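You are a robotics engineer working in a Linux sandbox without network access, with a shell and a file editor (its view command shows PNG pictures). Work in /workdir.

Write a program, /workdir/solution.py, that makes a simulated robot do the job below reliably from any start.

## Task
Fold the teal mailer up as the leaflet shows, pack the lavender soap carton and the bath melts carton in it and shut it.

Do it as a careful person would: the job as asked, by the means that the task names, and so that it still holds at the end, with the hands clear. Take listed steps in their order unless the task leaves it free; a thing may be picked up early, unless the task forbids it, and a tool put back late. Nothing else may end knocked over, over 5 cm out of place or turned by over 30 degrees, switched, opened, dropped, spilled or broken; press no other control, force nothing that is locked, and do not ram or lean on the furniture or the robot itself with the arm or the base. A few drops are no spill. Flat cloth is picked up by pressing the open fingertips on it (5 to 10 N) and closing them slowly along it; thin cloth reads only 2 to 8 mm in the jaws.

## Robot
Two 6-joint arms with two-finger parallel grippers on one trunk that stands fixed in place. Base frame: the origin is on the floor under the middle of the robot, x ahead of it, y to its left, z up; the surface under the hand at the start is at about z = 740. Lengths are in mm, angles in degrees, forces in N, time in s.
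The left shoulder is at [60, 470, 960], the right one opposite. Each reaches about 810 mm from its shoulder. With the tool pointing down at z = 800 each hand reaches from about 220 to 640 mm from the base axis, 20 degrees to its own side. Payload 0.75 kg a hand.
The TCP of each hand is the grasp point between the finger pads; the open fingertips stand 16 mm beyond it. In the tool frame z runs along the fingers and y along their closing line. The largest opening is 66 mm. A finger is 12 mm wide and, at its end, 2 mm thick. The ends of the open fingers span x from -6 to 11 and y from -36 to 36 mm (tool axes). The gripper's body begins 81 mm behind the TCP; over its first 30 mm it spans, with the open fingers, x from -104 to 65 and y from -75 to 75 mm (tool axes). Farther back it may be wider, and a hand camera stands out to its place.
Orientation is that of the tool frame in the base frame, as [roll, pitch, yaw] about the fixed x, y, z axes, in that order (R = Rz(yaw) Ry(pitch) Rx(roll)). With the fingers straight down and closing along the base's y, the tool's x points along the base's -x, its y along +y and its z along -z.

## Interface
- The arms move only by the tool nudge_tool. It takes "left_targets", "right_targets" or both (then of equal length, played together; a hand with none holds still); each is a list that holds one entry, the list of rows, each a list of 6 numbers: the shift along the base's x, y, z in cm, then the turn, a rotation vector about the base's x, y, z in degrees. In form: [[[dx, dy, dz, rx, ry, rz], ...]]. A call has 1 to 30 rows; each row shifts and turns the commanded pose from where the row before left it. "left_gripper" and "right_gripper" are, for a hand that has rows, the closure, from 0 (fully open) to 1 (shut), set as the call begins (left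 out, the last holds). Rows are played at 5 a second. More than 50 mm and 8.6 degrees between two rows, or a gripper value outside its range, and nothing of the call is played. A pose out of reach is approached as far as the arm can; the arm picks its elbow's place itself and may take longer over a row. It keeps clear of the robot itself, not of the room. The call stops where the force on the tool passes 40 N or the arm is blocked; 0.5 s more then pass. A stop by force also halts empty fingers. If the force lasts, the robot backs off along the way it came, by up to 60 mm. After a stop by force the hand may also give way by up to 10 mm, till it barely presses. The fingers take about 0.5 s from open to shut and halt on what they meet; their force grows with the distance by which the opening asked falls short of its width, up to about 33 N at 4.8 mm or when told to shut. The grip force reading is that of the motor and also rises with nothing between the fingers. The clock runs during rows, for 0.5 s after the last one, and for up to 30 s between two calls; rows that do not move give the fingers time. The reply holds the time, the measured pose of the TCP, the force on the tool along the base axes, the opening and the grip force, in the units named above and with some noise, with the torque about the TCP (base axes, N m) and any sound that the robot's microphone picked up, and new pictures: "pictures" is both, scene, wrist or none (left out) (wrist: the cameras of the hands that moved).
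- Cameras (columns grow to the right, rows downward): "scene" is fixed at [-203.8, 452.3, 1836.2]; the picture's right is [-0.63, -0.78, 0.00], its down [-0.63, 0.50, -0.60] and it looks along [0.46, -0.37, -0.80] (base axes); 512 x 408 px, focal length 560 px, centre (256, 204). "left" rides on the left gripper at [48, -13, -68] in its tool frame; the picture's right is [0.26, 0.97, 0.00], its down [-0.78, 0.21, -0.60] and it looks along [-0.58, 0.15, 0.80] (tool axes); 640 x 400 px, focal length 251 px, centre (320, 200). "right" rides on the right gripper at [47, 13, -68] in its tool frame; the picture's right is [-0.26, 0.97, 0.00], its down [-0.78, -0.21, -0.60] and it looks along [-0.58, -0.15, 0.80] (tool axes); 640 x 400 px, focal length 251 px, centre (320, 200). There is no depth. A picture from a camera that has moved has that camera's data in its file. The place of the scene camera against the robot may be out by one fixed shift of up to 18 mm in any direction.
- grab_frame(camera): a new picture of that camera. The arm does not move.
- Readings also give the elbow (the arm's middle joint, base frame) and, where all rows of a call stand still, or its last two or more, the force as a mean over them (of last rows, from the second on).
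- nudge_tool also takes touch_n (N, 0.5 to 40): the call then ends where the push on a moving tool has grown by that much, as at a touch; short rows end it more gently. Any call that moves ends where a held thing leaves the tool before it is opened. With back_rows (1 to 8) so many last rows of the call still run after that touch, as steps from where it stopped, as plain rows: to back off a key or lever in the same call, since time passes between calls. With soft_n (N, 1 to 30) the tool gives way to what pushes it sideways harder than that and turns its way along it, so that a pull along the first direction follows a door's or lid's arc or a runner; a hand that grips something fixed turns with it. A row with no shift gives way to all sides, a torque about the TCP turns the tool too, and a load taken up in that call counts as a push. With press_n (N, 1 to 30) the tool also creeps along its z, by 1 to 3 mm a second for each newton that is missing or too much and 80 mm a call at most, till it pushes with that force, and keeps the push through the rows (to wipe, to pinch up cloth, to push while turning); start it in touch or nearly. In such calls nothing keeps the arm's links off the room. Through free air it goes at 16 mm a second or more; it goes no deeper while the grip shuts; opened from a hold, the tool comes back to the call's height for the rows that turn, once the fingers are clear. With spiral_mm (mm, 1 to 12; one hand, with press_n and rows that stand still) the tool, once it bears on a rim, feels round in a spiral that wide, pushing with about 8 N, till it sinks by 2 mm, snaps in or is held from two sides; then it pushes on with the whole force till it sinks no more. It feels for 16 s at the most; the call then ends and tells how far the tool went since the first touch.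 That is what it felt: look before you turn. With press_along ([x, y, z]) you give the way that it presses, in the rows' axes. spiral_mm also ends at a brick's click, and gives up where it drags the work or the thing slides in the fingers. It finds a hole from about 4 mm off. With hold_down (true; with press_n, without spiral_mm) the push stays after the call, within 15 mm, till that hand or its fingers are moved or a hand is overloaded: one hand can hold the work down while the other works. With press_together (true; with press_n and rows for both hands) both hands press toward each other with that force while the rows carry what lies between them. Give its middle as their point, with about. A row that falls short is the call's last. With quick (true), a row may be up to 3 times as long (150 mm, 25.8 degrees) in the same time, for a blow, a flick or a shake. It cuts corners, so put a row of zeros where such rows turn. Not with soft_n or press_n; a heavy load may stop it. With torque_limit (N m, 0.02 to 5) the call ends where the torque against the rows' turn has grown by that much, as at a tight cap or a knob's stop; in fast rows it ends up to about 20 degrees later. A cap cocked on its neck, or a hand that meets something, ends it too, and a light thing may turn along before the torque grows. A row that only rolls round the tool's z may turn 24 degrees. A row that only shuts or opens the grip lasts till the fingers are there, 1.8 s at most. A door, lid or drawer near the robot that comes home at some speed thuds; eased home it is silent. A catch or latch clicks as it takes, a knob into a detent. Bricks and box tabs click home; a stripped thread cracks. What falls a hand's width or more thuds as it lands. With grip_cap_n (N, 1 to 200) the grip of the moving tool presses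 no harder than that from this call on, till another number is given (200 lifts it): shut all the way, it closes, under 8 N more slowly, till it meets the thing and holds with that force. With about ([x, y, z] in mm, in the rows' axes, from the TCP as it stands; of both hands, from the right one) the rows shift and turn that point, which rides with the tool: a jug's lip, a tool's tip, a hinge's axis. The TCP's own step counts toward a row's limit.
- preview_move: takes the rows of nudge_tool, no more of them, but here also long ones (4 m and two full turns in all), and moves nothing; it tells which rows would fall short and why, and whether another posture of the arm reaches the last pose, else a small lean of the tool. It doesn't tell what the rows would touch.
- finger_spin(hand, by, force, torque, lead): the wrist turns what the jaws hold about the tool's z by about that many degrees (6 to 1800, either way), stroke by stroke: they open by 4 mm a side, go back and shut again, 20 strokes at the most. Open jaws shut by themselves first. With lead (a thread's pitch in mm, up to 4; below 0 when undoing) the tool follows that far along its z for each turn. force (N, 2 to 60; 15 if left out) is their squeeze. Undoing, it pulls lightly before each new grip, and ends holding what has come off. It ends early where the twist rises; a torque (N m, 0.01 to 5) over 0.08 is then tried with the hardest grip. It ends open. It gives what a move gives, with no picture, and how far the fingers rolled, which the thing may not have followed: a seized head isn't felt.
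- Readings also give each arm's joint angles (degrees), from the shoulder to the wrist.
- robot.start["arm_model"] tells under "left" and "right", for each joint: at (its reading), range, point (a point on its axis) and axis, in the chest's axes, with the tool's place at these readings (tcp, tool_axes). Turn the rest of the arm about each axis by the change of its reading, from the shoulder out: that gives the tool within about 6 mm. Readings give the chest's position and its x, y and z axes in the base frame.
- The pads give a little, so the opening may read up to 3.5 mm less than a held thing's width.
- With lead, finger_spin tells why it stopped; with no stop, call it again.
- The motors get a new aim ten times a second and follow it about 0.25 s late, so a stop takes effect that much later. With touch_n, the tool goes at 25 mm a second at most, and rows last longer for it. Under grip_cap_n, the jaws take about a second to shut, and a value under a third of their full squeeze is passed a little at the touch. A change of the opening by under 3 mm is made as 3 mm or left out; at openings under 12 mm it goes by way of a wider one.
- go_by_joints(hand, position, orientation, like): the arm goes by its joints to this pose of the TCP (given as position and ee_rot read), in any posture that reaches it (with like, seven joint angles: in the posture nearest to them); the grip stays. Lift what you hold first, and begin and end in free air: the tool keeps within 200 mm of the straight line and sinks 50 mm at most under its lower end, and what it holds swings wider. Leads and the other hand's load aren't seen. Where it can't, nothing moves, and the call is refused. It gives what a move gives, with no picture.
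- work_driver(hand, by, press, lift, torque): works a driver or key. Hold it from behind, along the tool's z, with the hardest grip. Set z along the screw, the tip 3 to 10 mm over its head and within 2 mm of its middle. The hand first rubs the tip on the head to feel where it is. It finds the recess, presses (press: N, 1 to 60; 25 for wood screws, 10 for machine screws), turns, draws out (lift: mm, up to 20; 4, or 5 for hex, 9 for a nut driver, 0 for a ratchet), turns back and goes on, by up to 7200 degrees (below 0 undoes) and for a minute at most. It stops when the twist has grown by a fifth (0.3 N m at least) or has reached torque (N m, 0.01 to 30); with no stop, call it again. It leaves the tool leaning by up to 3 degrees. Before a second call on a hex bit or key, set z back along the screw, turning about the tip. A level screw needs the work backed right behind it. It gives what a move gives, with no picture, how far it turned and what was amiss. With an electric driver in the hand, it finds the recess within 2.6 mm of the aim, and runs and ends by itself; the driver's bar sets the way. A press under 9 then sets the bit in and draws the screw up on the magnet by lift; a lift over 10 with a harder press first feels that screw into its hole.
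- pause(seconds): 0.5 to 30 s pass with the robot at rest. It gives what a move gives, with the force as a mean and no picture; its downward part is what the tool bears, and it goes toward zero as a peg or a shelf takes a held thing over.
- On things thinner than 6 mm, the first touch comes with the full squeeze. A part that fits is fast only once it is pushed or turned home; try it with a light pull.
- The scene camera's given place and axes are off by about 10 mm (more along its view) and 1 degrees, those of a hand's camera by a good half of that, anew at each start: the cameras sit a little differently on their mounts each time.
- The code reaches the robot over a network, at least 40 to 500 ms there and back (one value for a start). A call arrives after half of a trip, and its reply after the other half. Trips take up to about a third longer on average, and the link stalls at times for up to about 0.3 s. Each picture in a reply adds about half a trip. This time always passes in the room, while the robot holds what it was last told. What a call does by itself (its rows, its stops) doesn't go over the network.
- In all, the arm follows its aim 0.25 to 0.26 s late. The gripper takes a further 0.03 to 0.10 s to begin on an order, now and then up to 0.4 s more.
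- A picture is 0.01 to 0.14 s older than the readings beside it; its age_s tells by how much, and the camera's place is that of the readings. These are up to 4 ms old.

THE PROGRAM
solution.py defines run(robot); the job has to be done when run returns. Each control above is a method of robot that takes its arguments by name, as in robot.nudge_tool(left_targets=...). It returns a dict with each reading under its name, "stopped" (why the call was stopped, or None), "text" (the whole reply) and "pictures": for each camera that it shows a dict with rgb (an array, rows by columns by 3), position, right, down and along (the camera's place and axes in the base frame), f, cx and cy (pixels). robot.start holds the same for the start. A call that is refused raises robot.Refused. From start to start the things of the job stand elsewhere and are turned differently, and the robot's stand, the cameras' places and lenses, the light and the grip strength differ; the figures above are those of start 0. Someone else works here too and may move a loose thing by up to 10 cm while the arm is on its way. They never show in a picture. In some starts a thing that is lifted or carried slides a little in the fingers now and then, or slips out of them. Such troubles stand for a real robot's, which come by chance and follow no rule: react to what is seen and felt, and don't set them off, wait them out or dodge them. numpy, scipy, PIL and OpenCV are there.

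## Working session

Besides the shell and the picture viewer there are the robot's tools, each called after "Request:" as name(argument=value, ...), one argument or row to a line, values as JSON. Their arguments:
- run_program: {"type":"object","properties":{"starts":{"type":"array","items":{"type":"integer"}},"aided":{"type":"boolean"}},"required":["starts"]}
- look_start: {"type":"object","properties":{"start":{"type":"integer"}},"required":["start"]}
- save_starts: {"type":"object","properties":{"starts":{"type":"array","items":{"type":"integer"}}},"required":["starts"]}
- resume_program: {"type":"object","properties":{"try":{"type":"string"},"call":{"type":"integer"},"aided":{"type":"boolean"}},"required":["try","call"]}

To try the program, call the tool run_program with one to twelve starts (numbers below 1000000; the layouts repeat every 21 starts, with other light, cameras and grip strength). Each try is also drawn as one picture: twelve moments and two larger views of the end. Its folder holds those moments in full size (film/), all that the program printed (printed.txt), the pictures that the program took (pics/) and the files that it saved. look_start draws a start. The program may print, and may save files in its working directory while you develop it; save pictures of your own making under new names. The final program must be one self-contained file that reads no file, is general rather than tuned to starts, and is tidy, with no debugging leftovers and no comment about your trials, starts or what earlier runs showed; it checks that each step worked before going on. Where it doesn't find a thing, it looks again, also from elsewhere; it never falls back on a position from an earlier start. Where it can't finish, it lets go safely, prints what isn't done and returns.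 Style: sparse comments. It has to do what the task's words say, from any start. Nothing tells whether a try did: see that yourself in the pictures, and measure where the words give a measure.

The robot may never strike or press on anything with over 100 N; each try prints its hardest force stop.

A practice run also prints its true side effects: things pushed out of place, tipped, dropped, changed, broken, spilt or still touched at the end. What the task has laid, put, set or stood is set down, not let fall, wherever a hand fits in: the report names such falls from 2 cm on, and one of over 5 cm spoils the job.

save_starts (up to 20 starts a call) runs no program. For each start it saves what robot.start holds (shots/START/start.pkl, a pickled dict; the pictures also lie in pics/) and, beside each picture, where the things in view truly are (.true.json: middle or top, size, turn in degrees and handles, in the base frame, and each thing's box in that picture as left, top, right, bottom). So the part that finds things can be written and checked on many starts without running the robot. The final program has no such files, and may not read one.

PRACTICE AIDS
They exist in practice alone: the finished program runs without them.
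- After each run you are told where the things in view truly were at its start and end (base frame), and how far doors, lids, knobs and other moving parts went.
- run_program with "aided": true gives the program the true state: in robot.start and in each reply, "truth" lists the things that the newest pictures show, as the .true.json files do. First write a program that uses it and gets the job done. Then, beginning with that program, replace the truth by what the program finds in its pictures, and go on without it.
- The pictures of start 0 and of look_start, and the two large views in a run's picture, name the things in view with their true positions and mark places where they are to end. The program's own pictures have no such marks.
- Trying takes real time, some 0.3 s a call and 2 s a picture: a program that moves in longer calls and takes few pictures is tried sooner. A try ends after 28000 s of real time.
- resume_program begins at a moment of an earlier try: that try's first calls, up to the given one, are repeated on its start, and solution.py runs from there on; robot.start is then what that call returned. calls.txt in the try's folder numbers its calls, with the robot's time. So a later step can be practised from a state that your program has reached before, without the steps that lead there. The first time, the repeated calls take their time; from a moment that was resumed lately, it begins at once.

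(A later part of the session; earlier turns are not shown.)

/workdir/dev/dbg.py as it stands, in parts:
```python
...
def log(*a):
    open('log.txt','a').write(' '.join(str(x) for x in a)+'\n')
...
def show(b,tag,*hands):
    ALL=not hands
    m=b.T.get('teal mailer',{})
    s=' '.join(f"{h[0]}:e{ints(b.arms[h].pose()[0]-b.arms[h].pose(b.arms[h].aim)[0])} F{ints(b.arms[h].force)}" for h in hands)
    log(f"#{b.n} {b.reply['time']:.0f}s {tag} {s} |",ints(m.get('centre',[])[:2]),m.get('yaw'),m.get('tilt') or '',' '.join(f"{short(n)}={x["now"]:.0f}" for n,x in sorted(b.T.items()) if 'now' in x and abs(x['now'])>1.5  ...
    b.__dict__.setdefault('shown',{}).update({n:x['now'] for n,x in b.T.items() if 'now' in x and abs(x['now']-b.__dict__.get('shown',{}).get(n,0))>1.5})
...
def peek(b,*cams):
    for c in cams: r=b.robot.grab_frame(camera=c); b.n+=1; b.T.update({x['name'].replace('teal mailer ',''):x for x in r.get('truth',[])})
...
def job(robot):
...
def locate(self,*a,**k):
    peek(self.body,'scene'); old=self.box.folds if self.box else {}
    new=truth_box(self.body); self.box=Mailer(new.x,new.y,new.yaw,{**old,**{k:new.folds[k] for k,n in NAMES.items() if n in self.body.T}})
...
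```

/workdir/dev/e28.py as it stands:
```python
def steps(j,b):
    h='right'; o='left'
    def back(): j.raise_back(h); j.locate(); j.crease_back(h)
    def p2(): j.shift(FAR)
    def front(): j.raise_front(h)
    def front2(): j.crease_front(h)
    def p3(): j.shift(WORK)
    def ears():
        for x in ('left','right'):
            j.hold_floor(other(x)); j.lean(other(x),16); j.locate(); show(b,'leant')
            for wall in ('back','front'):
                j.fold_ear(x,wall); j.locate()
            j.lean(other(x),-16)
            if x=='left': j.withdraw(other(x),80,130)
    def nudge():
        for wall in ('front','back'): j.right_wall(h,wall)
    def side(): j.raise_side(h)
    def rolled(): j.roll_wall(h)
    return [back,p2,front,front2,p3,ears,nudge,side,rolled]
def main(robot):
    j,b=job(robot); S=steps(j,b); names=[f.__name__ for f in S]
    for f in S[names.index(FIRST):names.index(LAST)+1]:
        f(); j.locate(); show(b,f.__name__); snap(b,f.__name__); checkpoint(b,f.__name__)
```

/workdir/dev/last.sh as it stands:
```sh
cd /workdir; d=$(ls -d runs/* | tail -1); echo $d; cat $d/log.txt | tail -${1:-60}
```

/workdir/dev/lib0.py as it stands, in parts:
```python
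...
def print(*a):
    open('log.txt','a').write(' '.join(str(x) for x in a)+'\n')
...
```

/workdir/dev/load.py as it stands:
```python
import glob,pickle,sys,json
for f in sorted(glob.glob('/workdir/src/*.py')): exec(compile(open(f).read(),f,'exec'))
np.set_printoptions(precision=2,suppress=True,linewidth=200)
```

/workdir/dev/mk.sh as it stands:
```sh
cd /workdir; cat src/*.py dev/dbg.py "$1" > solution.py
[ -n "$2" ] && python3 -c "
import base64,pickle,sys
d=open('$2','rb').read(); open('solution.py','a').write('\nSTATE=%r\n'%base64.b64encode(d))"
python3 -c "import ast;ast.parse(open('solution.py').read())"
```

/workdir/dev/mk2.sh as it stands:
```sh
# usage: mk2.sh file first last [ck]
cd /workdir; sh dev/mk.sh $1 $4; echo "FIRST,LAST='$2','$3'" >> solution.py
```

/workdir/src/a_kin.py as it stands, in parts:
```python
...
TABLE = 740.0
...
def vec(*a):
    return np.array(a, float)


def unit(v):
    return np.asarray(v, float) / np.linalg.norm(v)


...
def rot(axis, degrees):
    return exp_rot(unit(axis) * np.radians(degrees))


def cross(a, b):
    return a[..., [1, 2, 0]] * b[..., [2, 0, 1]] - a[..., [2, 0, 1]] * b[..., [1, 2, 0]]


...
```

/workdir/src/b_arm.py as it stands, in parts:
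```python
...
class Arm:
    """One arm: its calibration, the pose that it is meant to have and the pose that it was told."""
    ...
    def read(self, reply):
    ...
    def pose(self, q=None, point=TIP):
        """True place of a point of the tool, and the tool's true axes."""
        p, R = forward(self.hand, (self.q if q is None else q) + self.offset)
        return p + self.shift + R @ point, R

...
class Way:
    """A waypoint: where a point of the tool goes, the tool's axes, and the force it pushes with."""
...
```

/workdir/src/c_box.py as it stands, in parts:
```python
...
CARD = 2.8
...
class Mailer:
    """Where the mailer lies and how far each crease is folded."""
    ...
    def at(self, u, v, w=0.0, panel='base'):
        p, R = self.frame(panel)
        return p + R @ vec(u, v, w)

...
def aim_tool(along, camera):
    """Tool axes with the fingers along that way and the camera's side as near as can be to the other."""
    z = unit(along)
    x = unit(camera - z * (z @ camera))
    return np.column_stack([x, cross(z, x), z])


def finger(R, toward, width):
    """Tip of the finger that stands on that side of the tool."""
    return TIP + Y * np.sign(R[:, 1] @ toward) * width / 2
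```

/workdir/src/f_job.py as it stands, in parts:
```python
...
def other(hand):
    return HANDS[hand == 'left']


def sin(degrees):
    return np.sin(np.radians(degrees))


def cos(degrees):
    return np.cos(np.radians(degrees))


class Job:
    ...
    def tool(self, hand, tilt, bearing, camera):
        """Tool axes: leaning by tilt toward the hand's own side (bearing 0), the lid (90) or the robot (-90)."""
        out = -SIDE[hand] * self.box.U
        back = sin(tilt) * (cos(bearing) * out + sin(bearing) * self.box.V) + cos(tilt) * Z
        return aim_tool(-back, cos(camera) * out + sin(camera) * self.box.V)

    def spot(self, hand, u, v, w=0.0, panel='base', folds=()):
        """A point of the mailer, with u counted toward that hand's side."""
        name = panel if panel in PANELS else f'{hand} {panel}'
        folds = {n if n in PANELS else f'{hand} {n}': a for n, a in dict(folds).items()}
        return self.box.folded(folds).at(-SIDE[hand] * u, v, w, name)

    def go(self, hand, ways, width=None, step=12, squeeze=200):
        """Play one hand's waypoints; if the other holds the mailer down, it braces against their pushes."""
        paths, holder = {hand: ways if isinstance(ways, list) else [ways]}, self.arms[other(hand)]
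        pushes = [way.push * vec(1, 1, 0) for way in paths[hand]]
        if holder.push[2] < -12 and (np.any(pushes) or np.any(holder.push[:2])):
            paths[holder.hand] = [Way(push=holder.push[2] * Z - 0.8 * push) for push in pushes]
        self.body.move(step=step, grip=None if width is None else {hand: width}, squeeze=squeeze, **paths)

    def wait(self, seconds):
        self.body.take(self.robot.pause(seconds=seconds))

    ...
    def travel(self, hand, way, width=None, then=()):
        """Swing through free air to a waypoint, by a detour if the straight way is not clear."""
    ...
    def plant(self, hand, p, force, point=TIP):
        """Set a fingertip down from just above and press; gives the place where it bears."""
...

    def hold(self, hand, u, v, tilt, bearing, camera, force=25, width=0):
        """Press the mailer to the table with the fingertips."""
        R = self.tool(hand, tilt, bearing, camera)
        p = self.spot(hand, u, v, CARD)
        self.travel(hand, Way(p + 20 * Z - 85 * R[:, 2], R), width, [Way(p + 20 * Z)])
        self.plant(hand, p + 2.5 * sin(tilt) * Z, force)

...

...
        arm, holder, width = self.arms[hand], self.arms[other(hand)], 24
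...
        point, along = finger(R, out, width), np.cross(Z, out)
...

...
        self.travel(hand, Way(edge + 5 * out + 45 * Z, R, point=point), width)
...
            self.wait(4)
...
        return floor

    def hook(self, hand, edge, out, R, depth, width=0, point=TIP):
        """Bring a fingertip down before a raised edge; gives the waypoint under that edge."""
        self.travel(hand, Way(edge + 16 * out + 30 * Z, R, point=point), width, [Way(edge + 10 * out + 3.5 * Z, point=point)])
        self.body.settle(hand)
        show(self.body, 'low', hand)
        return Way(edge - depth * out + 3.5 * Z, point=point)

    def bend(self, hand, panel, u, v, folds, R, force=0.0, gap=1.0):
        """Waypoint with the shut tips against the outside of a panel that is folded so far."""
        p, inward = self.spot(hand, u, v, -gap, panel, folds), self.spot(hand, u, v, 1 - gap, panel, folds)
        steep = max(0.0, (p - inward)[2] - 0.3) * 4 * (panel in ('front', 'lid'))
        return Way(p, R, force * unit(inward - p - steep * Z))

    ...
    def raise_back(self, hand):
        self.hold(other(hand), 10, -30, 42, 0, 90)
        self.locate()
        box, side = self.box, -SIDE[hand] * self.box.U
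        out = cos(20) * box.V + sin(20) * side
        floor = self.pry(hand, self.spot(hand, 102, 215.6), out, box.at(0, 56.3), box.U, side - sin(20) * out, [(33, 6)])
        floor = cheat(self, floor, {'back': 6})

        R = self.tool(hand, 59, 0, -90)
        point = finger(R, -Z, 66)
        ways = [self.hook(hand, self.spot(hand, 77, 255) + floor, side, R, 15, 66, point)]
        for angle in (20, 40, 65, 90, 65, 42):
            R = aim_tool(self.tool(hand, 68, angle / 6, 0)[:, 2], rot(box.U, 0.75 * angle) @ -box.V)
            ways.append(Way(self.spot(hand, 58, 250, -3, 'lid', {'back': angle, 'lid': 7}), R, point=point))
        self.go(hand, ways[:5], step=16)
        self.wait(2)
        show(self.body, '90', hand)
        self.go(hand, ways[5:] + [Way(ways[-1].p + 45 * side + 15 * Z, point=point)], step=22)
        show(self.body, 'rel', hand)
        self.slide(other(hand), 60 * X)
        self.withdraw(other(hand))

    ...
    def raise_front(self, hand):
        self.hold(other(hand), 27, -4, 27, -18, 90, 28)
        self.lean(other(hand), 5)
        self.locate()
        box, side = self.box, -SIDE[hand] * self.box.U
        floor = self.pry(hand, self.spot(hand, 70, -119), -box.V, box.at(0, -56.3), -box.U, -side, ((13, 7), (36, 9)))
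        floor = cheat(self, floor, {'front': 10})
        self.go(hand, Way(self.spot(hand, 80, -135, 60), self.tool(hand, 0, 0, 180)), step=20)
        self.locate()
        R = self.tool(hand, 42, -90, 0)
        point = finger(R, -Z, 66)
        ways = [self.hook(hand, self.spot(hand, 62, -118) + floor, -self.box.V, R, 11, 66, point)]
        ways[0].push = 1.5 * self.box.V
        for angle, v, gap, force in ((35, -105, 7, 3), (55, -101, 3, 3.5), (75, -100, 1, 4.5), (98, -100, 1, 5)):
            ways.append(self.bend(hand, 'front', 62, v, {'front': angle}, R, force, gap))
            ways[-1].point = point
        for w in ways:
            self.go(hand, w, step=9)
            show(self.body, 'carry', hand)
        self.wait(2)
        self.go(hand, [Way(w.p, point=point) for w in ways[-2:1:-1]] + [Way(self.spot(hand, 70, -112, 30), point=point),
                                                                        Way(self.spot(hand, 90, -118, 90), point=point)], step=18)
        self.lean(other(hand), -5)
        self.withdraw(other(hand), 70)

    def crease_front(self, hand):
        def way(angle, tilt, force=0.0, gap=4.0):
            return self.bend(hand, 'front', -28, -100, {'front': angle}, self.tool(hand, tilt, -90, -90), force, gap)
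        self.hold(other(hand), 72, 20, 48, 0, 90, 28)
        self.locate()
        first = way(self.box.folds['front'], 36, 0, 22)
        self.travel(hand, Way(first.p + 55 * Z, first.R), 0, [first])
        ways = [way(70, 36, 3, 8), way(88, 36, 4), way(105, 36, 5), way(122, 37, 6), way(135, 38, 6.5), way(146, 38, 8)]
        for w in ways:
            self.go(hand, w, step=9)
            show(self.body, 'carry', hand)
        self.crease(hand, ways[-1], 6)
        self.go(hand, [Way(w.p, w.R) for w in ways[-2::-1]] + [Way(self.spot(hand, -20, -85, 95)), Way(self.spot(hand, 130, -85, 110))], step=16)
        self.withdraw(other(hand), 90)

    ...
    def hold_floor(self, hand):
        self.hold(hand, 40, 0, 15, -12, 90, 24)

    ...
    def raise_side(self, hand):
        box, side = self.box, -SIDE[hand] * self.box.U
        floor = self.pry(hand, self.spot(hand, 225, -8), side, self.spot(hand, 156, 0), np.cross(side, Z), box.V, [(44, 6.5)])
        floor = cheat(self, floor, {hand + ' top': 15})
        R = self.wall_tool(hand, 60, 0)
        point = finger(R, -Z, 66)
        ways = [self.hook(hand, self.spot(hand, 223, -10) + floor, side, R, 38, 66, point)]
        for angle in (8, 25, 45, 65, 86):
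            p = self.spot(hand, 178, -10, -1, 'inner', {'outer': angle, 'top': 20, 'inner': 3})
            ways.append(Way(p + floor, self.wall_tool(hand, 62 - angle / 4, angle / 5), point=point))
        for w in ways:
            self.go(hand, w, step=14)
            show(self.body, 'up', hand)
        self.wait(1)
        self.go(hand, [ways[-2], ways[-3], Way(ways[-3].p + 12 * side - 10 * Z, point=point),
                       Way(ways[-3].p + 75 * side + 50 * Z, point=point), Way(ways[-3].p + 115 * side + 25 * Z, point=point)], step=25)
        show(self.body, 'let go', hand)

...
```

```bash
cd /workdir && sh dev/last.sh 60
```

```text
runs/045_start15
   ! 0 taken
70 {'top': 12}
   met [-0.4  0.9  0.2] creep 0.2 F [10.   3.6  7.7] FW -0.0 [437.0, -38.0, 741.0] 240.2
   pre [-0.3  0.8  0.1] creep 0.15 F [9.8 3.8 2.1] FW 0.0 [437.0, -38.0, 741.0] 241.0
   12 [-0.9  0.8 11.3] creep 0.4 F [ 9.7  3.1 -1.1] FW 10.0 [437.0, -38.0, 741.0] 242.5
   wait [-1.3  0.9 11.3] creep 0.31 F [10.   3.8 -0.4] FW 10.1 [437.0, -38.0, 741.0] 248.1
   wait [-1.7  0.9 11.1] creep 0.33 F [10.2  3.8  0.1] FW 9.9 [437.0, -38.0, 741.0] 253.7
   4 [-0.6  1.3  3.5] creep 0.26 F [ 3.8 -2.5 -2.4] FW 3.0 [437.0, -38.0, 741.0] 254.9
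   rel [1.8 2.4 4. ] creep 2.59 F [-2.3 -2.2 -1.6] FW 1.3 [437.0, -38.0, 741.0] 256.1
70 {'top': 15}
   met [-0.9 -0.1  0.3] creep -0.99 F [10.3  3.9  5.7] FW 1.2 [437.0, -38.0, 741.0] 262.6
   pre [-1.1 -0.   0.3] creep -1.0 F [8.8 3.5 5.8] FW 1.2 [437.0, -38.0, 741.0] 263.4
   15 [-1.7 -0.3 13.4] creep -0.91 F [ 9.6  3.2 -1.2] FW 13.2 [437.0, -38.0, 741.0] 265.0
   wait [-1.9 -0.4 13.6] creep -0.89 F [ 9.3  3.  -1. ] FW 13.4 [437.0, -38.0, 741.0] 270.6
   wait [-2.2 -0.2 13.4] creep -0.89 F [ 9.5  3.1 -0.6] FW 13.2 [437.0, -38.0, 741.0] 276.2
   4 [-1.   0.2  3.1] creep -0.8 F [ 3.  -2.6 -2.1] FW 3.6 [437.0, -38.0, 741.0] 277.6
   rel [1.5 2.1 3.4] creep 2.37 F [-1.9 -2.1 -1.8] FW 0.9 [437.0, -38.0, 741.0] 278.9
70 {'top': 19}
   met [-1.6  0.7  0.2] creep -0.77 F [10.4  4.1  8.2] FW 0.9 [437.0, -38.0, 741.0] 285.3
   pre [-1.6  0.6  0.2] creep -0.78 F [11.1  4.   5.6] FW 0.9 [437.0, -38.0, 741.0] 286.2
   19 [-3.6  0.6 16. ] creep -0.38 F [ 9.5  2.2 -1.4] FW 15.1 [438.0, -38.0, 741.0] 288.0
   wait [-4.   0.8 16.2] creep -0.36 F [ 9.4  2.6 -1.1] FW 15.3 [438.0, -38.0, 741.0] 293.8
   wait [-4.1  1.2 15.9] creep -0.66 F [ 9.6  2.8 -0.2] FW 15.3 [438.0, -38.0, 741.0] 299.4
   4 [-2.3  1.5  2.4] creep -0.42 F [ 3.3 -2.8 -1.1] FW 2.6 [438.0, -38.0, 741.0] 301.2
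   rel [2.4 2.9 2.1] creep -1.28 F [-1.4 -1.4 -1. ] FW 3.1 [438.0, -38.0, 741.0] 302.4
```

```bash
cd /workdir && python3 - <<'E'
s=open('src/f_job.py').read()
a=s.index("    def pry(self"); b=s.index("    def hook(self")
new='''    def pry(self, hand, edge, out, pivot, axis, camera, lifts):
        """Raise a flat panel's edge by friction and ease it back, so that it keeps a bend. Gives the table's height as felt."""
        arm, holder, width = self.arms[hand], self.arms[other(hand)], 24
        R = aim_tool(-cos(11) * Z - sin(11) * out, camera)
        point, along = finger(R, out, width), np.cross(Z, out)
        inward = along * np.clip(unit(holder.pose()[0] - edge) @ along, -0.15, 0.15) - out
        pivot = pivot * vec(1, 1, 0) + TABLE * Z

        def way(angle, force, back=0):
            p = floor + pivot + rot(axis, angle) @ (edge + back * out - pivot)
            return Way(p, rot(axis, 0.85 * angle) @ R, force * rot(axis, 0.7 * angle) @ inward, point)
        self.travel(hand, Way(edge + 5 * out + 45 * Z, R, point=point), width)
        for angle, force in lifts:
            floor = Z * (self.plant(hand, edge + 5 * out, 5, point) - edge)[2]
            self.go(hand, Way(edge + floor - out, push=7 * inward - 4 * Z, point=point))
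            self.go(hand, Way(push=force * inward - 2 * Z, point=point))
            edge = edge + out * np.clip((arm.pose(point=point)[0] - edge) @ out, -5, 4)
            self.go(hand, [way(angle / 2, force), way(angle, force)], step=5)
            self.wait(4)
            slip = (way(angle, 0).p - arm.pose(point=point)[0]) @ rot(axis, angle) @ out
            show(self.body, f'pried {angle} slip {slip:.1f} floor {floor[2]:.1f}', hand)
            eased = [way(0.6 * angle - 3, force), way(0.6 * angle - 3, 0, 3)] if slip < 7 else [way(angle, 0, 3)]
            self.go(hand, eased + [Way(edge + 12 * out + Z * (eased[-1].p - edge + 5)[2], R, point=point)], step=6)
            show(self.body, 'eased', hand)
        return floor

'''
s=s[:a]+new+s[b:]
s=s.replace("-side, 40, 5.5, 3)","-side, ((13, 7), (36, 9)))").replace("33, 5)","[(33, 6)])").replace("44, 5)","[(44, 6.5)])")
open('src/f_job.py','w').write(s)
E
sh dev/mk2.sh dev/e28.py front front2 runs/038_start15/p2.ck
```

```text
(no output)
```

Request:
resume_program(
  try="038_start15",
  call=106,
  aided=true,
)

```text
start 15: the program ran to its end; ended at 331 s after 62 calls; force stops 0; side effects: gift box is still touched; gift box left inner is still touched; picture: runs/046_start15/film.png
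truly, at the start (base frame, mm): teal mailer middle [348.0, 19.0, 741.0], turned -96.0 degrees; lavender soap carton middle [535.0, 204.0, 749.0], turned 55.0 degrees; teal mailer inside top [352.0, 19.0, 743.0], turned -96.0 degrees; bath melts carton middle [442.0, -269.0, 749.0], turned -25.0 degrees; teal mailer right inner wall middle [327.0, -174.0, 741.0], turned to 0.0 degrees (shut 90.0, open 0.0); teal mailer right wall top middle [330.0, -140.0, 741.0], turned to 0.0 degrees (shut 90.0, open 0.0); teal mailer right outer wall middle [334.0, -105.0, 741.0], turned to -0.0 degrees (shut 90.0, open 0.0); teal mailer right front ear middle [249.0, -86.0, 741.0], turned to -0.0 degrees (shut 90.0, open 0.0); teal mailer right back ear middle [422.0, -105.0, 741.0], turned to 0.0 degrees (shut 90.0, open 0.0); teal mailer front wall middle [261.0, 29.0, 741.0], turned to 0.0 degrees (shut 90.0, open 0.0); teal mailer right lid wing middle [510.0, -105.0, 741.0], turned to 0.0 degrees (shut 90.0, open 0.0); teal mailer back wall middle [436.0, 9.0, 741.0], turned to -0.0 degrees (shut 90.0, open 0.0); teal mailer lid middle [521.0, 0.0, 741.0], turned to -0.0 degrees (shut 90.0, open 0.0); teal mailer left front ear middle [275.0, 143.0, 741.0], turned to -0.0 degrees (shut 90.0, open 0.0); teal mailer left outer wall middle [362.0, 143.0, 741.0], turned to -0.0 degrees (shut 90.0, open 0.0)
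truly, at the end (base frame, mm): teal mailer middle [428.0, 33.0, 797.0], turned -83.0 degrees; lavender soap carton middle [304.0, 429.0, 749.0], turned 90.0 degrees; bath melts carton middle [299.0, -430.0, 749.0], turned -90.0 degrees; teal mailer left outer wall middle [414.0, 156.0, 814.0], turned to -8.3 degrees (shut 90.0, open 0.0); teal mailer left back ear middle [482.0, 148.0, 844.0], turned to -8.1 degrees (shut 90.0, open 0.0); teal mailer left wall top middle [409.0, 190.0, 815.0], turned to -2.0 degrees (shut 90.0, open 0.0); teal mailer left front ear middle [356.0, 133.0, 847.0], turned to -1.2 degrees (shut 90.0, open 0.0); teal mailer back wall middle [492.0, 35.0, 826.0], turned to 78.1 degrees (shut 90.0, open 0.0); teal mailer right front ear middle [382.0, -92.0, 807.0], turned to -1.2 degrees (shut 90.0, open 0.0); teal mailer left inner wall middle [405.0, 224.0, 814.0], turned to -1.3 degrees (shut 90.0, open 0.0); teal mailer front wall middle [369.0, 20.0, 828.0], turned to 82.7 degrees (shut 90.0, open 0.0); teal mailer left lid wing middle [501.0, 125.0, 928.0], turned to -0.0 degrees (shut 90.0, open 0.0); teal mailer right inner wall middle [450.0, -157.0, 764.0], turned to 0.3 degrees (shut 90.0, open 0.0); teal mailer right wall top middle [446.0, -123.0, 769.0], turned to 0.5 degrees (shut 90.0, open 0.0); teal mailer right outer wall middle [442.0, -89.0, 775.0], turned to 0.8 degrees (shut 90.0, open 0.0); teal mailer lid middle [513.0, 23.0, 909.0], turned to 0.3 degrees (shut 90.0, open 0.0)
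truly, parts that move: teal mailer right inner wall turns from 90 (shut) to 0 (open) degrees: 0 at the start, 0 to 0.3 on the way, 0.3 at the end; teal mailer right wall top turns from 90 (shut) to 0 (open) degrees: 0 at the start, -0.1 to 0.5 on the way, 0.5 at the end; teal mailer right outer wall turns from 90 (shut) to 0 (open) degrees: -0 at the start, -0 to 0.8 on the way, 0.8 at the end; teal mailer right front ear turns from 90 (shut) to 0 (open) degrees: -0 at the start, -14 to -0 on the way, -1.2 at the end; teal mailer right back ear turns from 90 (shut) to 0 (open) degrees: 0 at the start, -8.1 to 0 on the way, -8.1 at the end; teal mailer front wall turns from 90 (shut) to 0 (open) degrees: 0 at the start, 0 to 141.6 on the way, 82.7 at the end; teal mailer right lid wing turns from 90 (shut) to 0 (open) degrees: 0 at the start, 0 to 0.6 on the way, 0.6 at the end; teal mailer back wall turns from 90 (shut) to 0 (open) degrees: -0 at the start, -0 to 79 on the way, 78.1 at the end
```

```bash
cd /workdir && sh dev/last.sh 60
```

```text
runs/046_start15
   ! 0 taken
#123 242s pried 13 slip -0.2 floor 1.0 r:e-1,2,-2 F-9,-4,0 | 436,-37 -85.0  BW=79 FW=11 LBE=-8 
#124 244s eased r:e0,0,-1 F2,2,-2 | 436,-37 -85.0   
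#130 256s pried 36 slip -0.3 floor 0.7 r:e-3,2,-3 F-13,-5,2 | 436,-37 -85.0  FW=32 
#131 258s eased r:e0,0,-2 F2,3,-1 | 437,-37 -84.0  FW=15 
#138 270s low r:e-1,-1,-1 F2,3,-2 | 437,-37 -84.0   
#139 271s carry r:e3,-2,0 F-1,-3,1 | 437,-37 -84.0   
#140 272s carry r:e2,-2,-1 F-1,1,-7 | 437,-37 -84.0  FW=30 
#141 273s carry r:e-2,-1,-1 F-5,-2,-4 | 437,-37 -84.0  FW=48 RBE=-8 
#142 274s carry r:e-1,0,-1 F-4,0,-4 | 437,-37 -84.0  FW=71 
#143 276s carry r:e-1,1,0 F-6,-2,0 | 437,-37 -84.0  FW=95 
#148 285s front  | 436,-36 -84.0  BW=79 FW=52 LBE=-8 
CHECKPOINT front 148 284.9
#159 310s carry r:e4,-2,0 F-2,0,-3 | 436,-36 -84.0  FW=73 
#160 311s carry r:e3,-1,1 F-4,-4,2 | 436,-36 -84.0  FW=94 
#161 312s carry r:e5,-3,2 F-5,-4,2 | 436,-36 -84.0  FW=110 
#162 313s carry r:e1,-2,-1 F-4,-3,5 | 436,-36 -84.0  FW=122 
#163 314s carry r:e0,-2,-1 F-3,-3,5 | 436,-36 -84.0  FW=133 
#164 315s carry r:e-2,-2,0 F-6,-6,10 | 436,-36 -84.0  FW=139 LFE=-7 RFE=-7 
      short 0.5 8.0
#165 322s crease 8.0 short -0.9 r:e0,-2,-1 F-5,-4,8 | 436,-36 -84.0  FW=142 LFE=-14 RFE=-14 
#168 331s front2  | 428,33 -83.0 10 BW=78 FW=83 LBE=-8 LOW=-8 LWT=-2 
CHECKPOINT front2 168 330.6
```

View /workdir/runs/046_start15/film.png

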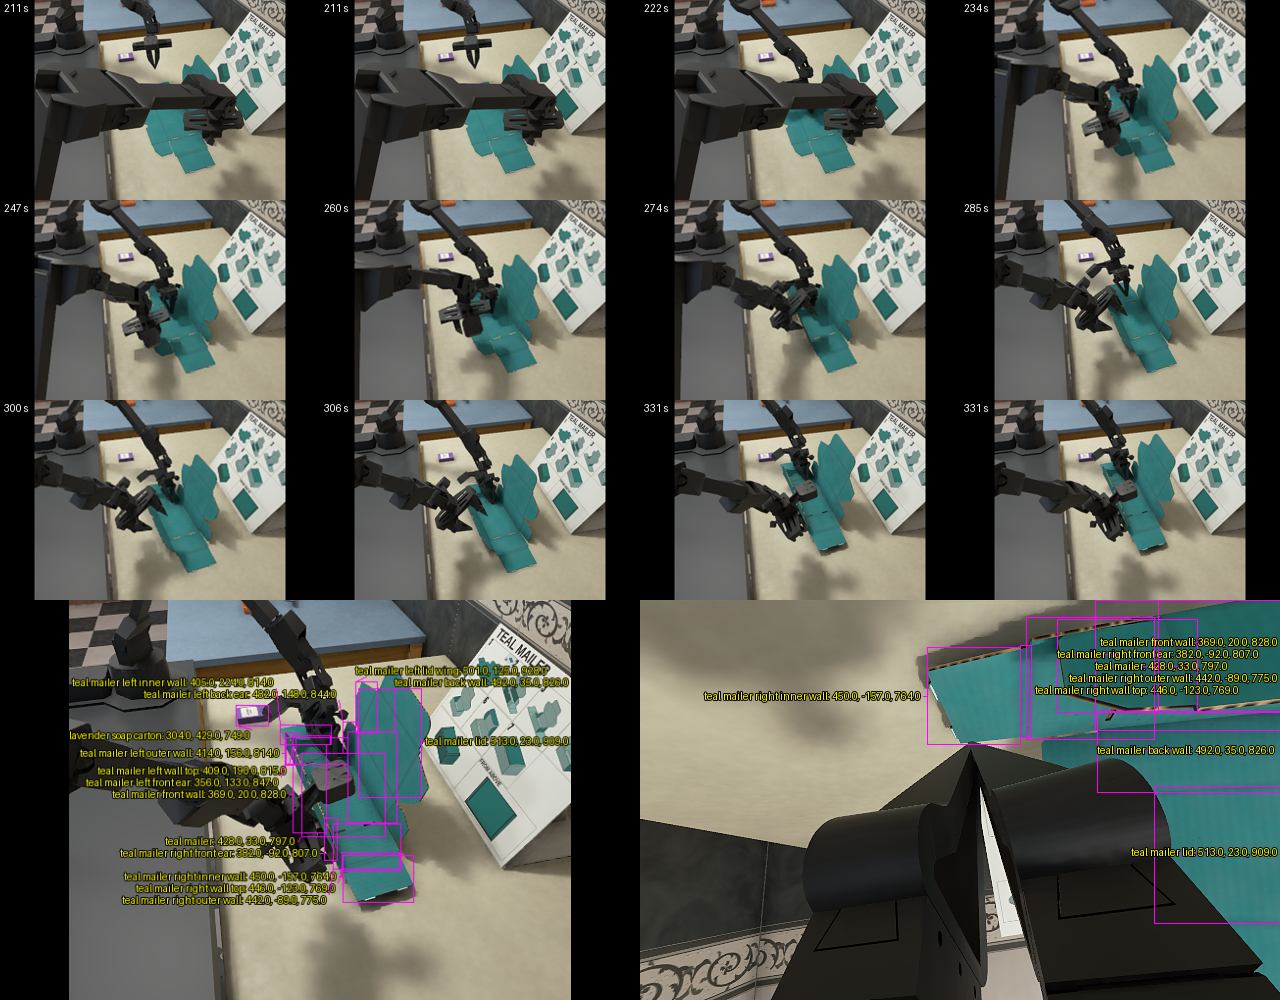

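```bash
cd /workdir && cat dev/mv.py; python3 - <<'E'
import sys,pickle; sys.path.insert(0,'dev')
from load import *
L=pickle.load(open('runs/046_start15/moves.pkl','rb'))
a=Arm('left'); a.offset,a.shift=map(np.array,([-0.3,-0.1,0.1,1.4,-1.2,-0.2],[-2.8,1.5,-0.7]))
B=Mailer(436,-36,-84)
np.set_printoptions(precision=1,suppress=True)
for i,m in enumerate(L):
    if i<len(L)-24: continue
    l=m['left']; p,R=a.pose(l['q']); print(i,l['moved'],(p-B.at(0,0))@B.R,l['F']@B.R,l['push']@B.R,(-R[:,2])@B.R)
E
ls runs/046_start15/film; tail -12 runs/046_start15/calls.txt
```

```text
import sys
exec(open('/workdir/dev/load.py').read())
np.set_printoptions(precision=1,suppress=True)
CAL15={'left':([-0.3,-0.1,0.1,1.4,-1.2,-0.2],[-2.8,1.5,-0.7]),'right':([0.9,-0.1,0,-2.9,-0.7,2.1],[-2.9,2.7,-0.3])}
L=pickle.load(open(sys.argv[1]+'/moves.pkl','rb')); h=sys.argv[2]; a=Arm(h); a.offset,a.shift=map(np.array,CAL15[h])
pt=vec(*eval(sys.argv[5])) if len(sys.argv)>5 else TIP
for i,m in enumerate(L):
    if int(sys.argv[3])<=i<=int(sys.argv[4]) and m[h]['moved']:
        m=m[h]; print(i,'at',a.pose(m['q'],pt)[0],'aim',a.pose(m['aim'],pt)[0],'push',m['push'],'F',m['F'],'q',m['q'].round().astype(int))
25 True [-26.6  -2.7   2.7] [-2.1  0.9 27.4] [ -0.   -1.2 -28. ] [-0.4 -0.   0.9]
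26 True [-26.6  -2.7   2.8] [-2.5  0.7 26.9] [  0.   -1.4 -28. ] [-0.4 -0.   0.9]
27 True [-26.6  -2.7   2.8] [-3.7  1.9 24.4] [  0.   -2.3 -28. ] [-0.4 -0.   0.9]
28 True [-26.5  -2.8   2.8] [-3.1  2.2 27.8] [  0.   -3.5 -28. ] [-0.4 -0.   0.9]
29 True [-26.5  -2.8   2.9] [-2.6  3.8 25.6] [  0.  -4. -28.] [-0.4 -0.   0.9]
30 True [-26.4  -2.8   2.8] [-1.7 -2.2 25.4] [  0.   0. -28.] [-0.4 -0.   0.9]
31 True [-26.6  -2.7   3. ] [ 4.7  3.5 23.3] [  0.   0. -28.] [-0.4 -0.1  0.9]
32 True [-55.3 -13.4  71.8] [ 3.3  1.4 -1.3] [0. 0. 0.] [-0.4 -0.1  0.9]
33 True [-70.8  17.3  24.2] [-2.3 -2.3  1.4] [0. 0. 0.] [-0.7  0.   0.7]
34 True [-70.6  19.4  11.4] [-2.3 -2.4  1.3] [0. 0. 0.] [-0.7  0.   0.7]
35 True [-72.5  18.9  10.1] [0.8 0.4 0.9] [0. 0. 0.] [-0.7  0.   0.7]
36 True [-72.4  19.3  11. ] [ 0.1  0.8 -2. ] [0. 0. 0.] [-0.7  0.   0.7]
37 True [-73.9  19.7   3.2] [-0.6 -2.1  6.1] [ 0.  0. -6.] [-0.7  0.   0.7]
38 True [-72.5  20.4   3.2] [ 0.8 -2.6  8. ] [ 0.  0. -6.] [-0.7  0.   0.7]
39 True [-72.6  20.6   2.8] [ 0.1 -0.9 30.6] [  0.   0. -28.] [-0.7 -0.   0.7]
40 False [-72.6  20.6   2.7] [ 1.6  0.9 29.9] [  0.   0. -28.] [-0.7 -0.   0.7]
41 True [-72.7  20.5   2.8] [ 1.1  2.4 27.7] [  0.   -2.3 -28. ] [-0.7 -0.   0.7]
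42 True [-72.6  20.6   3. ] [ 2.9  5.5 25.6] [  0.   -3.2 -28. ] [-0.7 -0.   0.7]
43 True [-72.7  20.5   2.8] [ 1.9  4.6 26.6] [  0.   -3.9 -28. ] [-0.7 -0.   0.7]
44 True [-72.7  20.6   2.9] [ 2.8  3.3 27. ] [  0.   -2.4 -28. ] [-0.7 -0.   0.7]
45 True [-72.7  20.5   2.8] [ 4.   2.3 26.6] [ -0.   -1.5 -28. ] [-0.7 -0.   0.7]
46 True [-72.8  20.6   2.7] [ 4.8  0.8 23.9] [ -0.   -1.2 -28. ] [-0.7 -0.   0.7]
47 True [-72.7  20.6   2.7] [ 0.7 -1.5 28.5] [  0.   0. -28.] [-0.7 -0.   0.7]
48 True [-140.5   19.6   70.5] [ 3.   2.8 -3.7] [0. 0. 0.] [-0.7  0.   0.7]
00_211s.png
01_211s.png
02_222s.png
03_234s.png
04_247s.png
05_260s.png
06_274s.png
07_285s.png
08_300s.png
09_306s.png
10_331s.png
11_331s.png
157 305.5 s grab_frame
158 308.8 s nudge_tool
159 310.3 s nudge_tool
160 311.3 s nudge_tool
161 312.4 s nudge_tool
162 313.4 s nudge_tool
163 314.4 s nudge_tool
164 315.2 s nudge_tool
165 321.8 s pause
166 326.9 s nudge_tool
167 330.6 s nudge_tool
168 330.7 s grab_frame
```

```bash
cd /workdir && cat > dev/e34.py <<'E'
def main(robot):
    j,b=job(robot); h='left'; a=b.arms[h]
    for u,v,tilt,f in ((72,5,42,22),(72,5,48,28),(66,20,48,28),(72,20,48,28),(72,20,48,34)):
        j.locate(); R=j.tool(h,tilt,0,90); p=j.spot(h,u,v,CARD)
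        if a.pose()[0][2]>790: j.hold(h,u,v,tilt,0,90,f)
        else:
            j.go(h,Way(p+15*Z,R)); j.plant(h,p+2.5*sin(tilt)*Z,f)
        j.wait(8); peek(b,'left','scene'); log(u,v,tilt,f,(a.pose()[0]-j.box.at(0,0))@j.box.R,a.width,b.T['teal mailer']['centre'])
        j.go(h,Way(a.pose(a.aim)[0]+14*Z)); log('   up',b.T['teal mailer']['centre'],b.T['teal mailer'].get('tilt'))
        if b.T['teal mailer']['centre'][2]>744: peek(b,'left','right'); break
E
sh dev/mk.sh dev/e34.py runs/046_start15/front.ck
```

```text
(no output)
```

Request:
resume_program(
  try="046_start15",
  call=148,
  aided=true,
)

```text
start 15: the program ran to its end; ended at 338 s after 28 calls; force stops 0; side effects: gift box is still touched; gift box left inner is still touched; picture: runs/047_start15/film.png
truly, at the start (base frame, mm): teal mailer middle [348.0, 19.0, 741.0], turned -96.0 degrees; lavender soap carton middle [535.0, 204.0, 749.0], turned 55.0 degrees; teal mailer inside top [352.0, 19.0, 743.0], turned -96.0 degrees; bath melts carton middle [442.0, -269.0, 749.0], turned -25.0 degrees; teal mailer right inner wall middle [327.0, -174.0, 741.0], turned to 0.0 degrees (shut 90.0, open 0.0); teal mailer right wall top middle [330.0, -140.0, 741.0], turned to 0.0 degrees (shut 90.0, open 0.0); teal mailer right outer wall middle [334.0, -105.0, 741.0], turned to -0.0 degrees (shut 90.0, open 0.0); teal mailer right front ear middle [249.0, -86.0, 741.0], turned to -0.0 degrees (shut 90.0, open 0.0); teal mailer right back ear middle [422.0, -105.0, 741.0], turned to 0.0 degrees (shut 90.0, open 0.0); teal mailer front wall middle [261.0, 29.0, 741.0], turned to 0.0 degrees (shut 90.0, open 0.0); teal mailer right lid wing middle [510.0, -105.0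, 741.0], turned to 0.0 degrees (shut 90.0, open 0.0); teal mailer back wall middle [436.0, 9.0, 741.0], turned to -0.0 degrees (shut 90.0, open 0.0); teal mailer lid middle [521.0, 0.0, 741.0], turned to -0.0 degrees (shut 90.0, open 0.0); teal mailer left front ear middle [275.0, 143.0, 741.0], turned to -0.0 degrees (shut 90.0, open 0.0); teal mailer left outer wall middle [362.0, 143.0, 741.0], turned to -0.0 degrees (shut 90.0, open 0.0)
truly, at the end (base frame, mm): teal mailer middle [432.0, -34.0, 749.0], turned -83.0 degrees; lavender soap carton middle [304.0, 429.0, 749.0], turned 90.0 degrees; teal mailer inside top [437.0, -33.0, 750.0], turned -83.0 degrees; bath melts carton middle [299.0, -430.0, 749.0], turned -90.0 degrees; teal mailer left outer wall middle [418.0, 90.0, 755.0], turned to -0.8 degrees (shut 90.0, open 0.0); teal mailer left back ear middle [486.0, 86.0, 782.0], turned to -8.1 degrees (shut 90.0, open 0.0); teal mailer left wall top middle [414.0, 125.0, 756.0], turned to -0.0 degrees (shut 90.0, open 0.0); teal mailer left front ear middle [345.0, 70.0, 780.0], turned to 1.2 degrees (shut 90.0, open 0.0); teal mailer back wall middle [496.0, -28.0, 778.0], turned to 77.8 degrees (shut 90.0, open 0.0); teal mailer right front ear middle [372.0, -158.0, 767.0], turned to 0.0 degrees (shut 90.0, open 0.0); teal mailer left inner wall middle [410.0, 159.0, 758.0], turned to 0.0 degrees (shut 90.0, open 0.0); teal mailer front wall middle [358.0, -44.0, 774.0], turned to 51.5 degrees (shut 90.0, open 0.0); teal mailer left lid wing middle [504.0, 74.0, 868.0], turned to -0.0 degrees (shut 90.0, open 0.0); teal mailer lid middle [516.0, -30.0, 862.0], turned to 0.3 degrees (shut 90.0, open 0.0); teal mailer right outer wall middle [447.0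, -158.0, 743.0], turned to 2.4 degrees (shut 90.0, open 0.0); teal mailer right wall top middle [451.0, -192.0, 743.0], turned to 0.5 degrees (shut 90.0, open 0.0)
truly, parts that move: teal mailer right inner wall turns from 90 (shut) to 0 (open) degrees: 0 at the start, 0 to 0 on the way, 0 at the end; teal mailer right wall top turns from 90 (shut) to 0 (open) degrees: 0 at the start, -0.1 to 0.5 on the way, 0.5 at the end; teal mailer right outer wall turns from 90 (shut) to 0 (open) degrees: -0 at the start, -0 to 2.4 on the way, 2.4 at the end; teal mailer right front ear turns from 90 (shut) to 0 (open) degrees: -0 at the start, -0 to -0 on the way, 0 at the end; teal mailer right back ear turns from 90 (shut) to 0 (open) degrees: 0 at the start, -8.1 to 0 on the way, -8.1 at the end; teal mailer front wall turns from 90 (shut) to 0 (open) degrees: 0 at the start, 0 to 96.7 on the way, 51.5 at the end; teal mailer right lid wing turns from 90 (shut) to 0 (open) degrees: 0 at the start, 0 to 0.6 on the way, 0.6 at the end; teal mailer back wall turns from 90 (shut) to 0 (open) degrees: -0 at the start, -0 to 79 on the way, 77.8 at the end
```

```bash
cd /workdir && sh dev/last.sh 60; ls $(ls -d runs/* | tail -1)/pics
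```

```text
runs/047_start15
   ! 0 taken
72 5 42 22 [-71.2   5.5   3.3] 0.0 [437.0, -37.0, 741.0]
   up [434.0, -35.0, 741.0] 0
72 5 48 28 [-71.2   8.    2.6] 0.0 [434.0, -35.0, 741.0]
   up [432.0, -34.0, 748.0] 3
183_scene.json
183_scene.png
184_scene.json
184_scene.png
185_scene.json
185_scene.png
197_left.json
197_left.png
198_scene.json
198_scene.png
200_scene.json
200_scene.png
208_left.json
208_left.png
209_scene.json
209_scene.png
211_left.json
211_left.png
212_right.json
212_right.png
```

```bash
cd /workdir && python3 - <<'E'
import cv2,numpy as np
d='runs/047_start15/pics/'
ims=[cv2.imread(d+n) for n in ('197_left.png','208_left.png','211_left.png')]
out=np.hstack([cv2.resize(i[130:250,260:420],None,fx=3,fy=3,interpolation=cv2.INTER_CUBIC) for i in ims])
cv2.imwrite('tmp/m.png',out)
E
```

```text
(no output)
```

View /workdir/tmp/m.png

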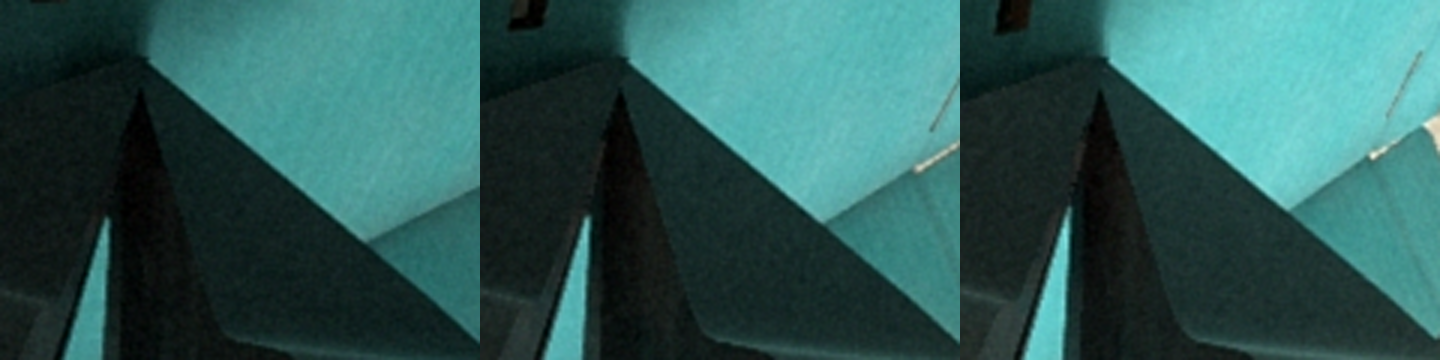

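```bash
cd /workdir && sed -i 's/camera, force=25, width=0/camera, force=18, width=0/; s/27, -18, 90, 28)/27, -18, 90, 20)/; s/72, 20, 48, 0, 90, 28)/72, 20, 48, 0, 90)/; s/40, 0, 15, -12, 90, 24)/40, 0, 15, -12, 90)/' src/f_job.py && grep -n "self.hold(" src/f_job.py && sh dev/mk2.sh dev/e28.py front2 rolled runs/046_start15/front.ck
```

```text
193:        self.hold(other(hand), 10, -30, 42, 0, 90)
217:        self.hold(other(hand), 150, 10, 43, 8, 90)
229:        self.hold(other(hand), 27, -4, 27, -18, 90, 20)
256:        self.hold(other(hand), 72, 20, 48, 0, 90)
282:        self.hold(hand, 40, 0, 15, -12, 90)
```

Request:
resume_program(
  try="046_start15",
  call=148,
  aided=true,
)

```text
start 15: the program ran to its end; ended at 568 s after 137 calls; force stops 0; side effects: gift box is still touched; gift box right inner is still touched; picture: runs/048_start15/film.png
truly, at the start (base frame, mm): teal mailer middle [348.0, 19.0, 741.0], turned -96.0 degrees; lavender soap carton middle [535.0, 204.0, 749.0], turned 55.0 degrees; teal mailer inside top [352.0, 19.0, 743.0], turned -96.0 degrees; bath melts carton middle [442.0, -269.0, 749.0], turned -25.0 degrees; teal mailer right inner wall middle [327.0, -174.0, 741.0], turned to 0.0 degrees (shut 90.0, open 0.0); teal mailer right wall top middle [330.0, -140.0, 741.0], turned to 0.0 degrees (shut 90.0, open 0.0); teal mailer right outer wall middle [334.0, -105.0, 741.0], turned to -0.0 degrees (shut 90.0, open 0.0); teal mailer right front ear middle [249.0, -86.0, 741.0], turned to -0.0 degrees (shut 90.0, open 0.0); teal mailer right back ear middle [422.0, -105.0, 741.0], turned to 0.0 degrees (shut 90.0, open 0.0); teal mailer front wall middle [261.0, 29.0, 741.0], turned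 to 0.0 degrees (shut 90.0, open 0.0); teal mailer right lid wing middle [510.0, -105.0, 741.0], turned to 0.0 degrees (shut 90.0, open 0.0); teal mailer back wall middle [436.0, 9.0, 741.0], turned to -0.0 degrees (shut 90.0, open 0.0); teal mailer lid middle [521.0, 0.0, 741.0], turned to -0.0 degrees (shut 90.0, open 0.0); teal mailer left front ear middle [275.0, 143.0, 741.0], turned to -0.0 degrees (shut 90.0, open 0.0); teal mailer left outer wall middle [362.0, 143.0, 741.0], turned to -0.0 degrees (shut 90.0, open 0.0)
truly, at the end (base frame, mm): teal mailer middle [406.0, 1.0, 741.0], turned -89.0 degrees; lavender soap carton middle [304.0, 429.0, 749.0], turned 90.0 degrees; teal mailer inside top [410.0, 1.0, 743.0], turned -89.0 degrees; bath melts carton middle [299.0, -430.0, 749.0], turned -90.0 degrees; teal mailer right wall top middle [408.0, -91.0, 806.0], turned to 68.5 degrees (shut 90.0, open 0.0); teal mailer right inner wall middle [408.0, -75.0, 779.0], turned to 87.2 degrees (shut 90.0, open 0.0); teal mailer right outer wall middle [408.0, -94.0, 773.0], turned to 88.4 degrees (shut 90.0, open 0.0); teal mailer right front ear middle [372.0, -90.0, 775.0], turned to 89.2 degrees (shut 90.0, open 0.0); teal mailer right back ear middle [443.0, -89.0, 774.0], turned to 89.2 degrees (shut 90.0, open 0.0); teal mailer left front ear middle [369.0, 93.0, 775.0], turned to 82.1 degrees (shut 90.0, open 0.0); teal mailer left back ear middle [441.0, 96.0, 774.0], turned to 79.4 degrees (shut 90.0, open 0.0); teal mailer front wall middle [346.0, 0.0, 772.0], turned to 82.2 degrees (shut 90.0, open 0.0); teal mailer back wall middle [467.0, 1.0, 773.0], turned to 83.0 degrees (shut 90.0, open 0.0); teal mailer left outer wall middle [405.0, 125.0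, 742.0], turned to 0.1 degrees (shut 90.0, open 0.0); teal mailer right lid wing middle [477.0, -104.0, 859.0], turned to 2.0 degrees (shut 90.0, open 0.0); teal mailer left wall top middle [404.0, 160.0, 742.0], turned to -0.1 degrees (shut 90.0, open 0.0)
truly, parts that move: teal mailer right inner wall turns from 90 (shut) to 0 (open) degrees: 0 at the start, 0 to 96.6 on the way, 87.2 at the end; teal mailer right wall top turns from 90 (shut) to 0 (open) degrees: 0 at the start, -0.1 to 75.4 on the way, 68.5 at the end; teal mailer right outer wall turns from 90 (shut) to 0 (open) degrees: -0 at the start, -0 to 91 on the way, 88.4 at the end; teal mailer right front ear turns from 90 (shut) to 0 (open) degrees: -0 at the start, -8.2 to 144.5 on the way, 89.2 at the end; teal mailer right back ear turns from 90 (shut) to 0 (open) degrees: 0 at the start, -8.8 to 143 on the way, 89.2 at the end; teal mailer front wall turns from 90 (shut) to 0 (open) degrees: 0 at the start, 0 to 138.9 on the way, 82.2 at the end; teal mailer right lid wing turns from 90 (shut) to 0 (open) degrees: 0 at the start, 0 to 15.3 on the way, 2 at the end; teal mailer back wall turns from 90 (shut) to 0 (open) degrees: -0 at the start, -0 to 88.8 on the way, 83 at the end
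```

```bash
cd /workdir && sh dev/last.sh 100
```

```text
runs/048_start15
   ! 0 taken
#161 311s carry r:e3,-1,2 F-1,1,-3 | 439,-33 -86.0  BW=79 FW=69 LBE=-8 RBE=-8 
#162 312s carry r:e3,-2,2 F-4,-3,2 | 439,-33 -86.0  FW=90 
#163 313s carry r:e4,-2,2 F-5,-2,3 | 439,-33 -86.0  FW=106 
#164 314s carry r:e-3,0,-4 F-5,-3,3 | 439,-33 -86.0  FW=115 
#165 315s carry r:e-3,-1,-4 F-4,-3,4 | 439,-33 -86.0  FW=129 
#166 316s carry r:e-4,-1,-2 F-7,-6,8 | 439,-33 -86.0  FW=137 LFE=-4 RFE=-4 
      short -1.3 8.0
#167 322s crease 8.0 short -2.4 r:e-3,-1,-3 F-5,-5,7 | 439,-33 -86.0  FW=139 LFE=-8 RFE=-8 
#170 330s front2  | 439,-33 -86.0  BW=79 LBE=-8 
CHECKPOINT front2 170 330.2
#185 357s dragged l:e-2,2,0 F3,-4,8 r:e-3,-2,0 F4,-2,8 | 405,-3 -89.0   
#188 360s p3  | 406,-3 -89.0  LBE=-8 RBE=-8 
CHECKPOINT p3 188 360.0
#196 371s leant  | 406,-3 -89.0  BW=72 FW=81 RBE=-8 
      short 0.0 2.0
#200 390s crease 2.0 short -0.8 l:e2,0,0 F-2,2,1 | 407,-3 -89.0  BW=68 LBE=136 
      short -3.7 2.0
#206 413s crease 2.0 short -4.3 l:e-3,-3,1 F-1,2,1 | 407,-3 -89.0  FW=71 LBE=80 LFE=140 
#220 436s leant  | 406,-4 -89.0  BW=68 FW=71 LBE=80 LFE=82 RBE=-8 
      short -1.5 2.0
#224 458s crease 2.0 short -2.3 r:e2,1,0 F-2,-2,1 | 407,-4 -89.0  RBE=143 
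      short -3.8 2.0
#230 482s crease 2.0 short -4.0 r:e-3,3,-1 F-1,-2,1 | 407,-4 -89.0  RBE=84 RFE=144 
#234 486s ears  | 407,-4 -89.0  BW=67 FW=70 LBE=80 LFE=82 RBE=84 RFE=85 
CHECKPOINT ears 234 485.6
#236 490s nudge r:e-1,-3,-4 F-2,-2,-4 | 407,-4 -89.0  FW=92 
#239 500s nudge r:e5,-6,-2 F6,1,-1 | 406,-2 -89.0  BW=89 FW=82 L=3 RLW=15 
#241 502s nudge  | 406,-2 -89.0  BW=86 FW=82 LBE=79 LFE=82 RBE=84 RFE=85 RLW=2 
CHECKPOINT nudge 241 502.4
#251 525s pried 44 slip 0.9 floor 1.6 r:e0,2,1 F-3,-8,5 | 406,-2 -89.0  RIW=37 RWT=14 
#252 528s eased r:e0,0,0 F3,1,-2 | 406,-2 -89.0  RIW=18 RWT=3 
#254 535s low r:e0,0,1 F-1,-1,1 | 406,-2 -89.0  RIW=15 
#255 537s up r:e0,1,0 F-2,-2,1 | 406,-2 -89.0  RIW=16 
#256 538s up r:e0,-2,-2 F2,0,-3 | 406,-2 -89.0  RIW=19 ROW=7 RWT=4 
#257 539s up r:e0,-2,-2 F2,-1,-4 | 406,-2 -89.0  RIW=21 ROW=23 RWT=7 
#258 540s up r:e1,-1,-1 F0,-2,-2 | 406,-2 -89.0  ROW=45 
#259 541s up r:e1,-2,-1 F0,-1,-2 | 406,-2 -89.0  ROW=64 
#260 543s up r:e2,0,0 F-2,-4,2 | 406,-2 -89.0  RBE=89 RFE=89 ROW=87 
#262 547s let go r:e0,1,-1 F1,-1,2 | 406,-2 -89.0  RBE=84 RFE=85 RIW=18 RWT=4 
#263 547s side  | 406,-2 -89.0  BW=84 FW=81 LBE=79 LFE=82 RBE=84 RFE=85 RIW=18 RWT=4 
CHECKPOINT side 263 547.1
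#264 549s over r:e-2,0,-1 F-1,-1,0 | 406,-2 -89.0  ROW=44 
#265 550s over r:e0,0,-1 F0,-1,-3 | 406,-2 -89.0   
#266 552s over r:e-2,3,0 F0,-2,-2 | 406,-2 -89.0  BW=84 RBE=86 ROW=72 
#267 553s over r:e-2,1,-1 F-2,-3,2 | 406,-2 -89.0  RBE=90 RFE=90 RIW=24 ROW=90 RWT=8 
#268 554s over r:e-1,0,-1 F-2,-4,2 | 406,-2 -89.0  RIW=34 RWT=15 
#269 556s over r:e-1,0,-2 F-3,-4,3 | 406,-2 -89.0  RBE=97 RFE=94 RIW=40 RWT=27 
#270 557s over r:e-1,-1,-2 F-2,-3,2 | 406,-2 -89.0  RWT=43 
#272 558s roll 95 w51.8 r:e0,-1,-1 F-2,-4,4 | 406,-2 -89.0  RBE=90 RFE=90 RIW=46 RWT=54 
#274 559s roll 112 w44.9 r:e1,-1,0 F-2,-3,4 | 406,-2 -89.0  RFE=92 RIW=50 RWT=65 
#275 560s roll 132 w36.1 r:e3,-2,3 F-2,-3,5 | 406,-2 -89.0  RBE=93 RFE=94 RIW=58 RWT=74 
   ! 276 stopped in row 2 (right hand): the held thing left the tool; the commanded pose is now the measured one
#277 562s roll 155 w21.9 r:e7,-3,5 F0,-3,-3 | 406,0 -89.0  RBE=90 RFE=92 RIW=83 
#279 564s roll 180 w13.3 r:e7,1,7 F4,3,1 | 407,1 -89.0  RFE=89 RIW=96 
#281 566s pinched w13.1 r:e7,1,7 F4,2,0 | 407,1 -89.0   
#282 568s open r:e7,3,7 F0,0,1 | 406,1 -89.0  RIW=87 ROW=88 RWT=68 
#285 568s rolled  | 406,1 -89.0  BW=83 FW=82 LBE=79 LFE=82 RBE=89 RFE=89 RIW=87 RLW=2 ROW=88 RWT=68 
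CHECKPOINT rolled 285 567.9
```

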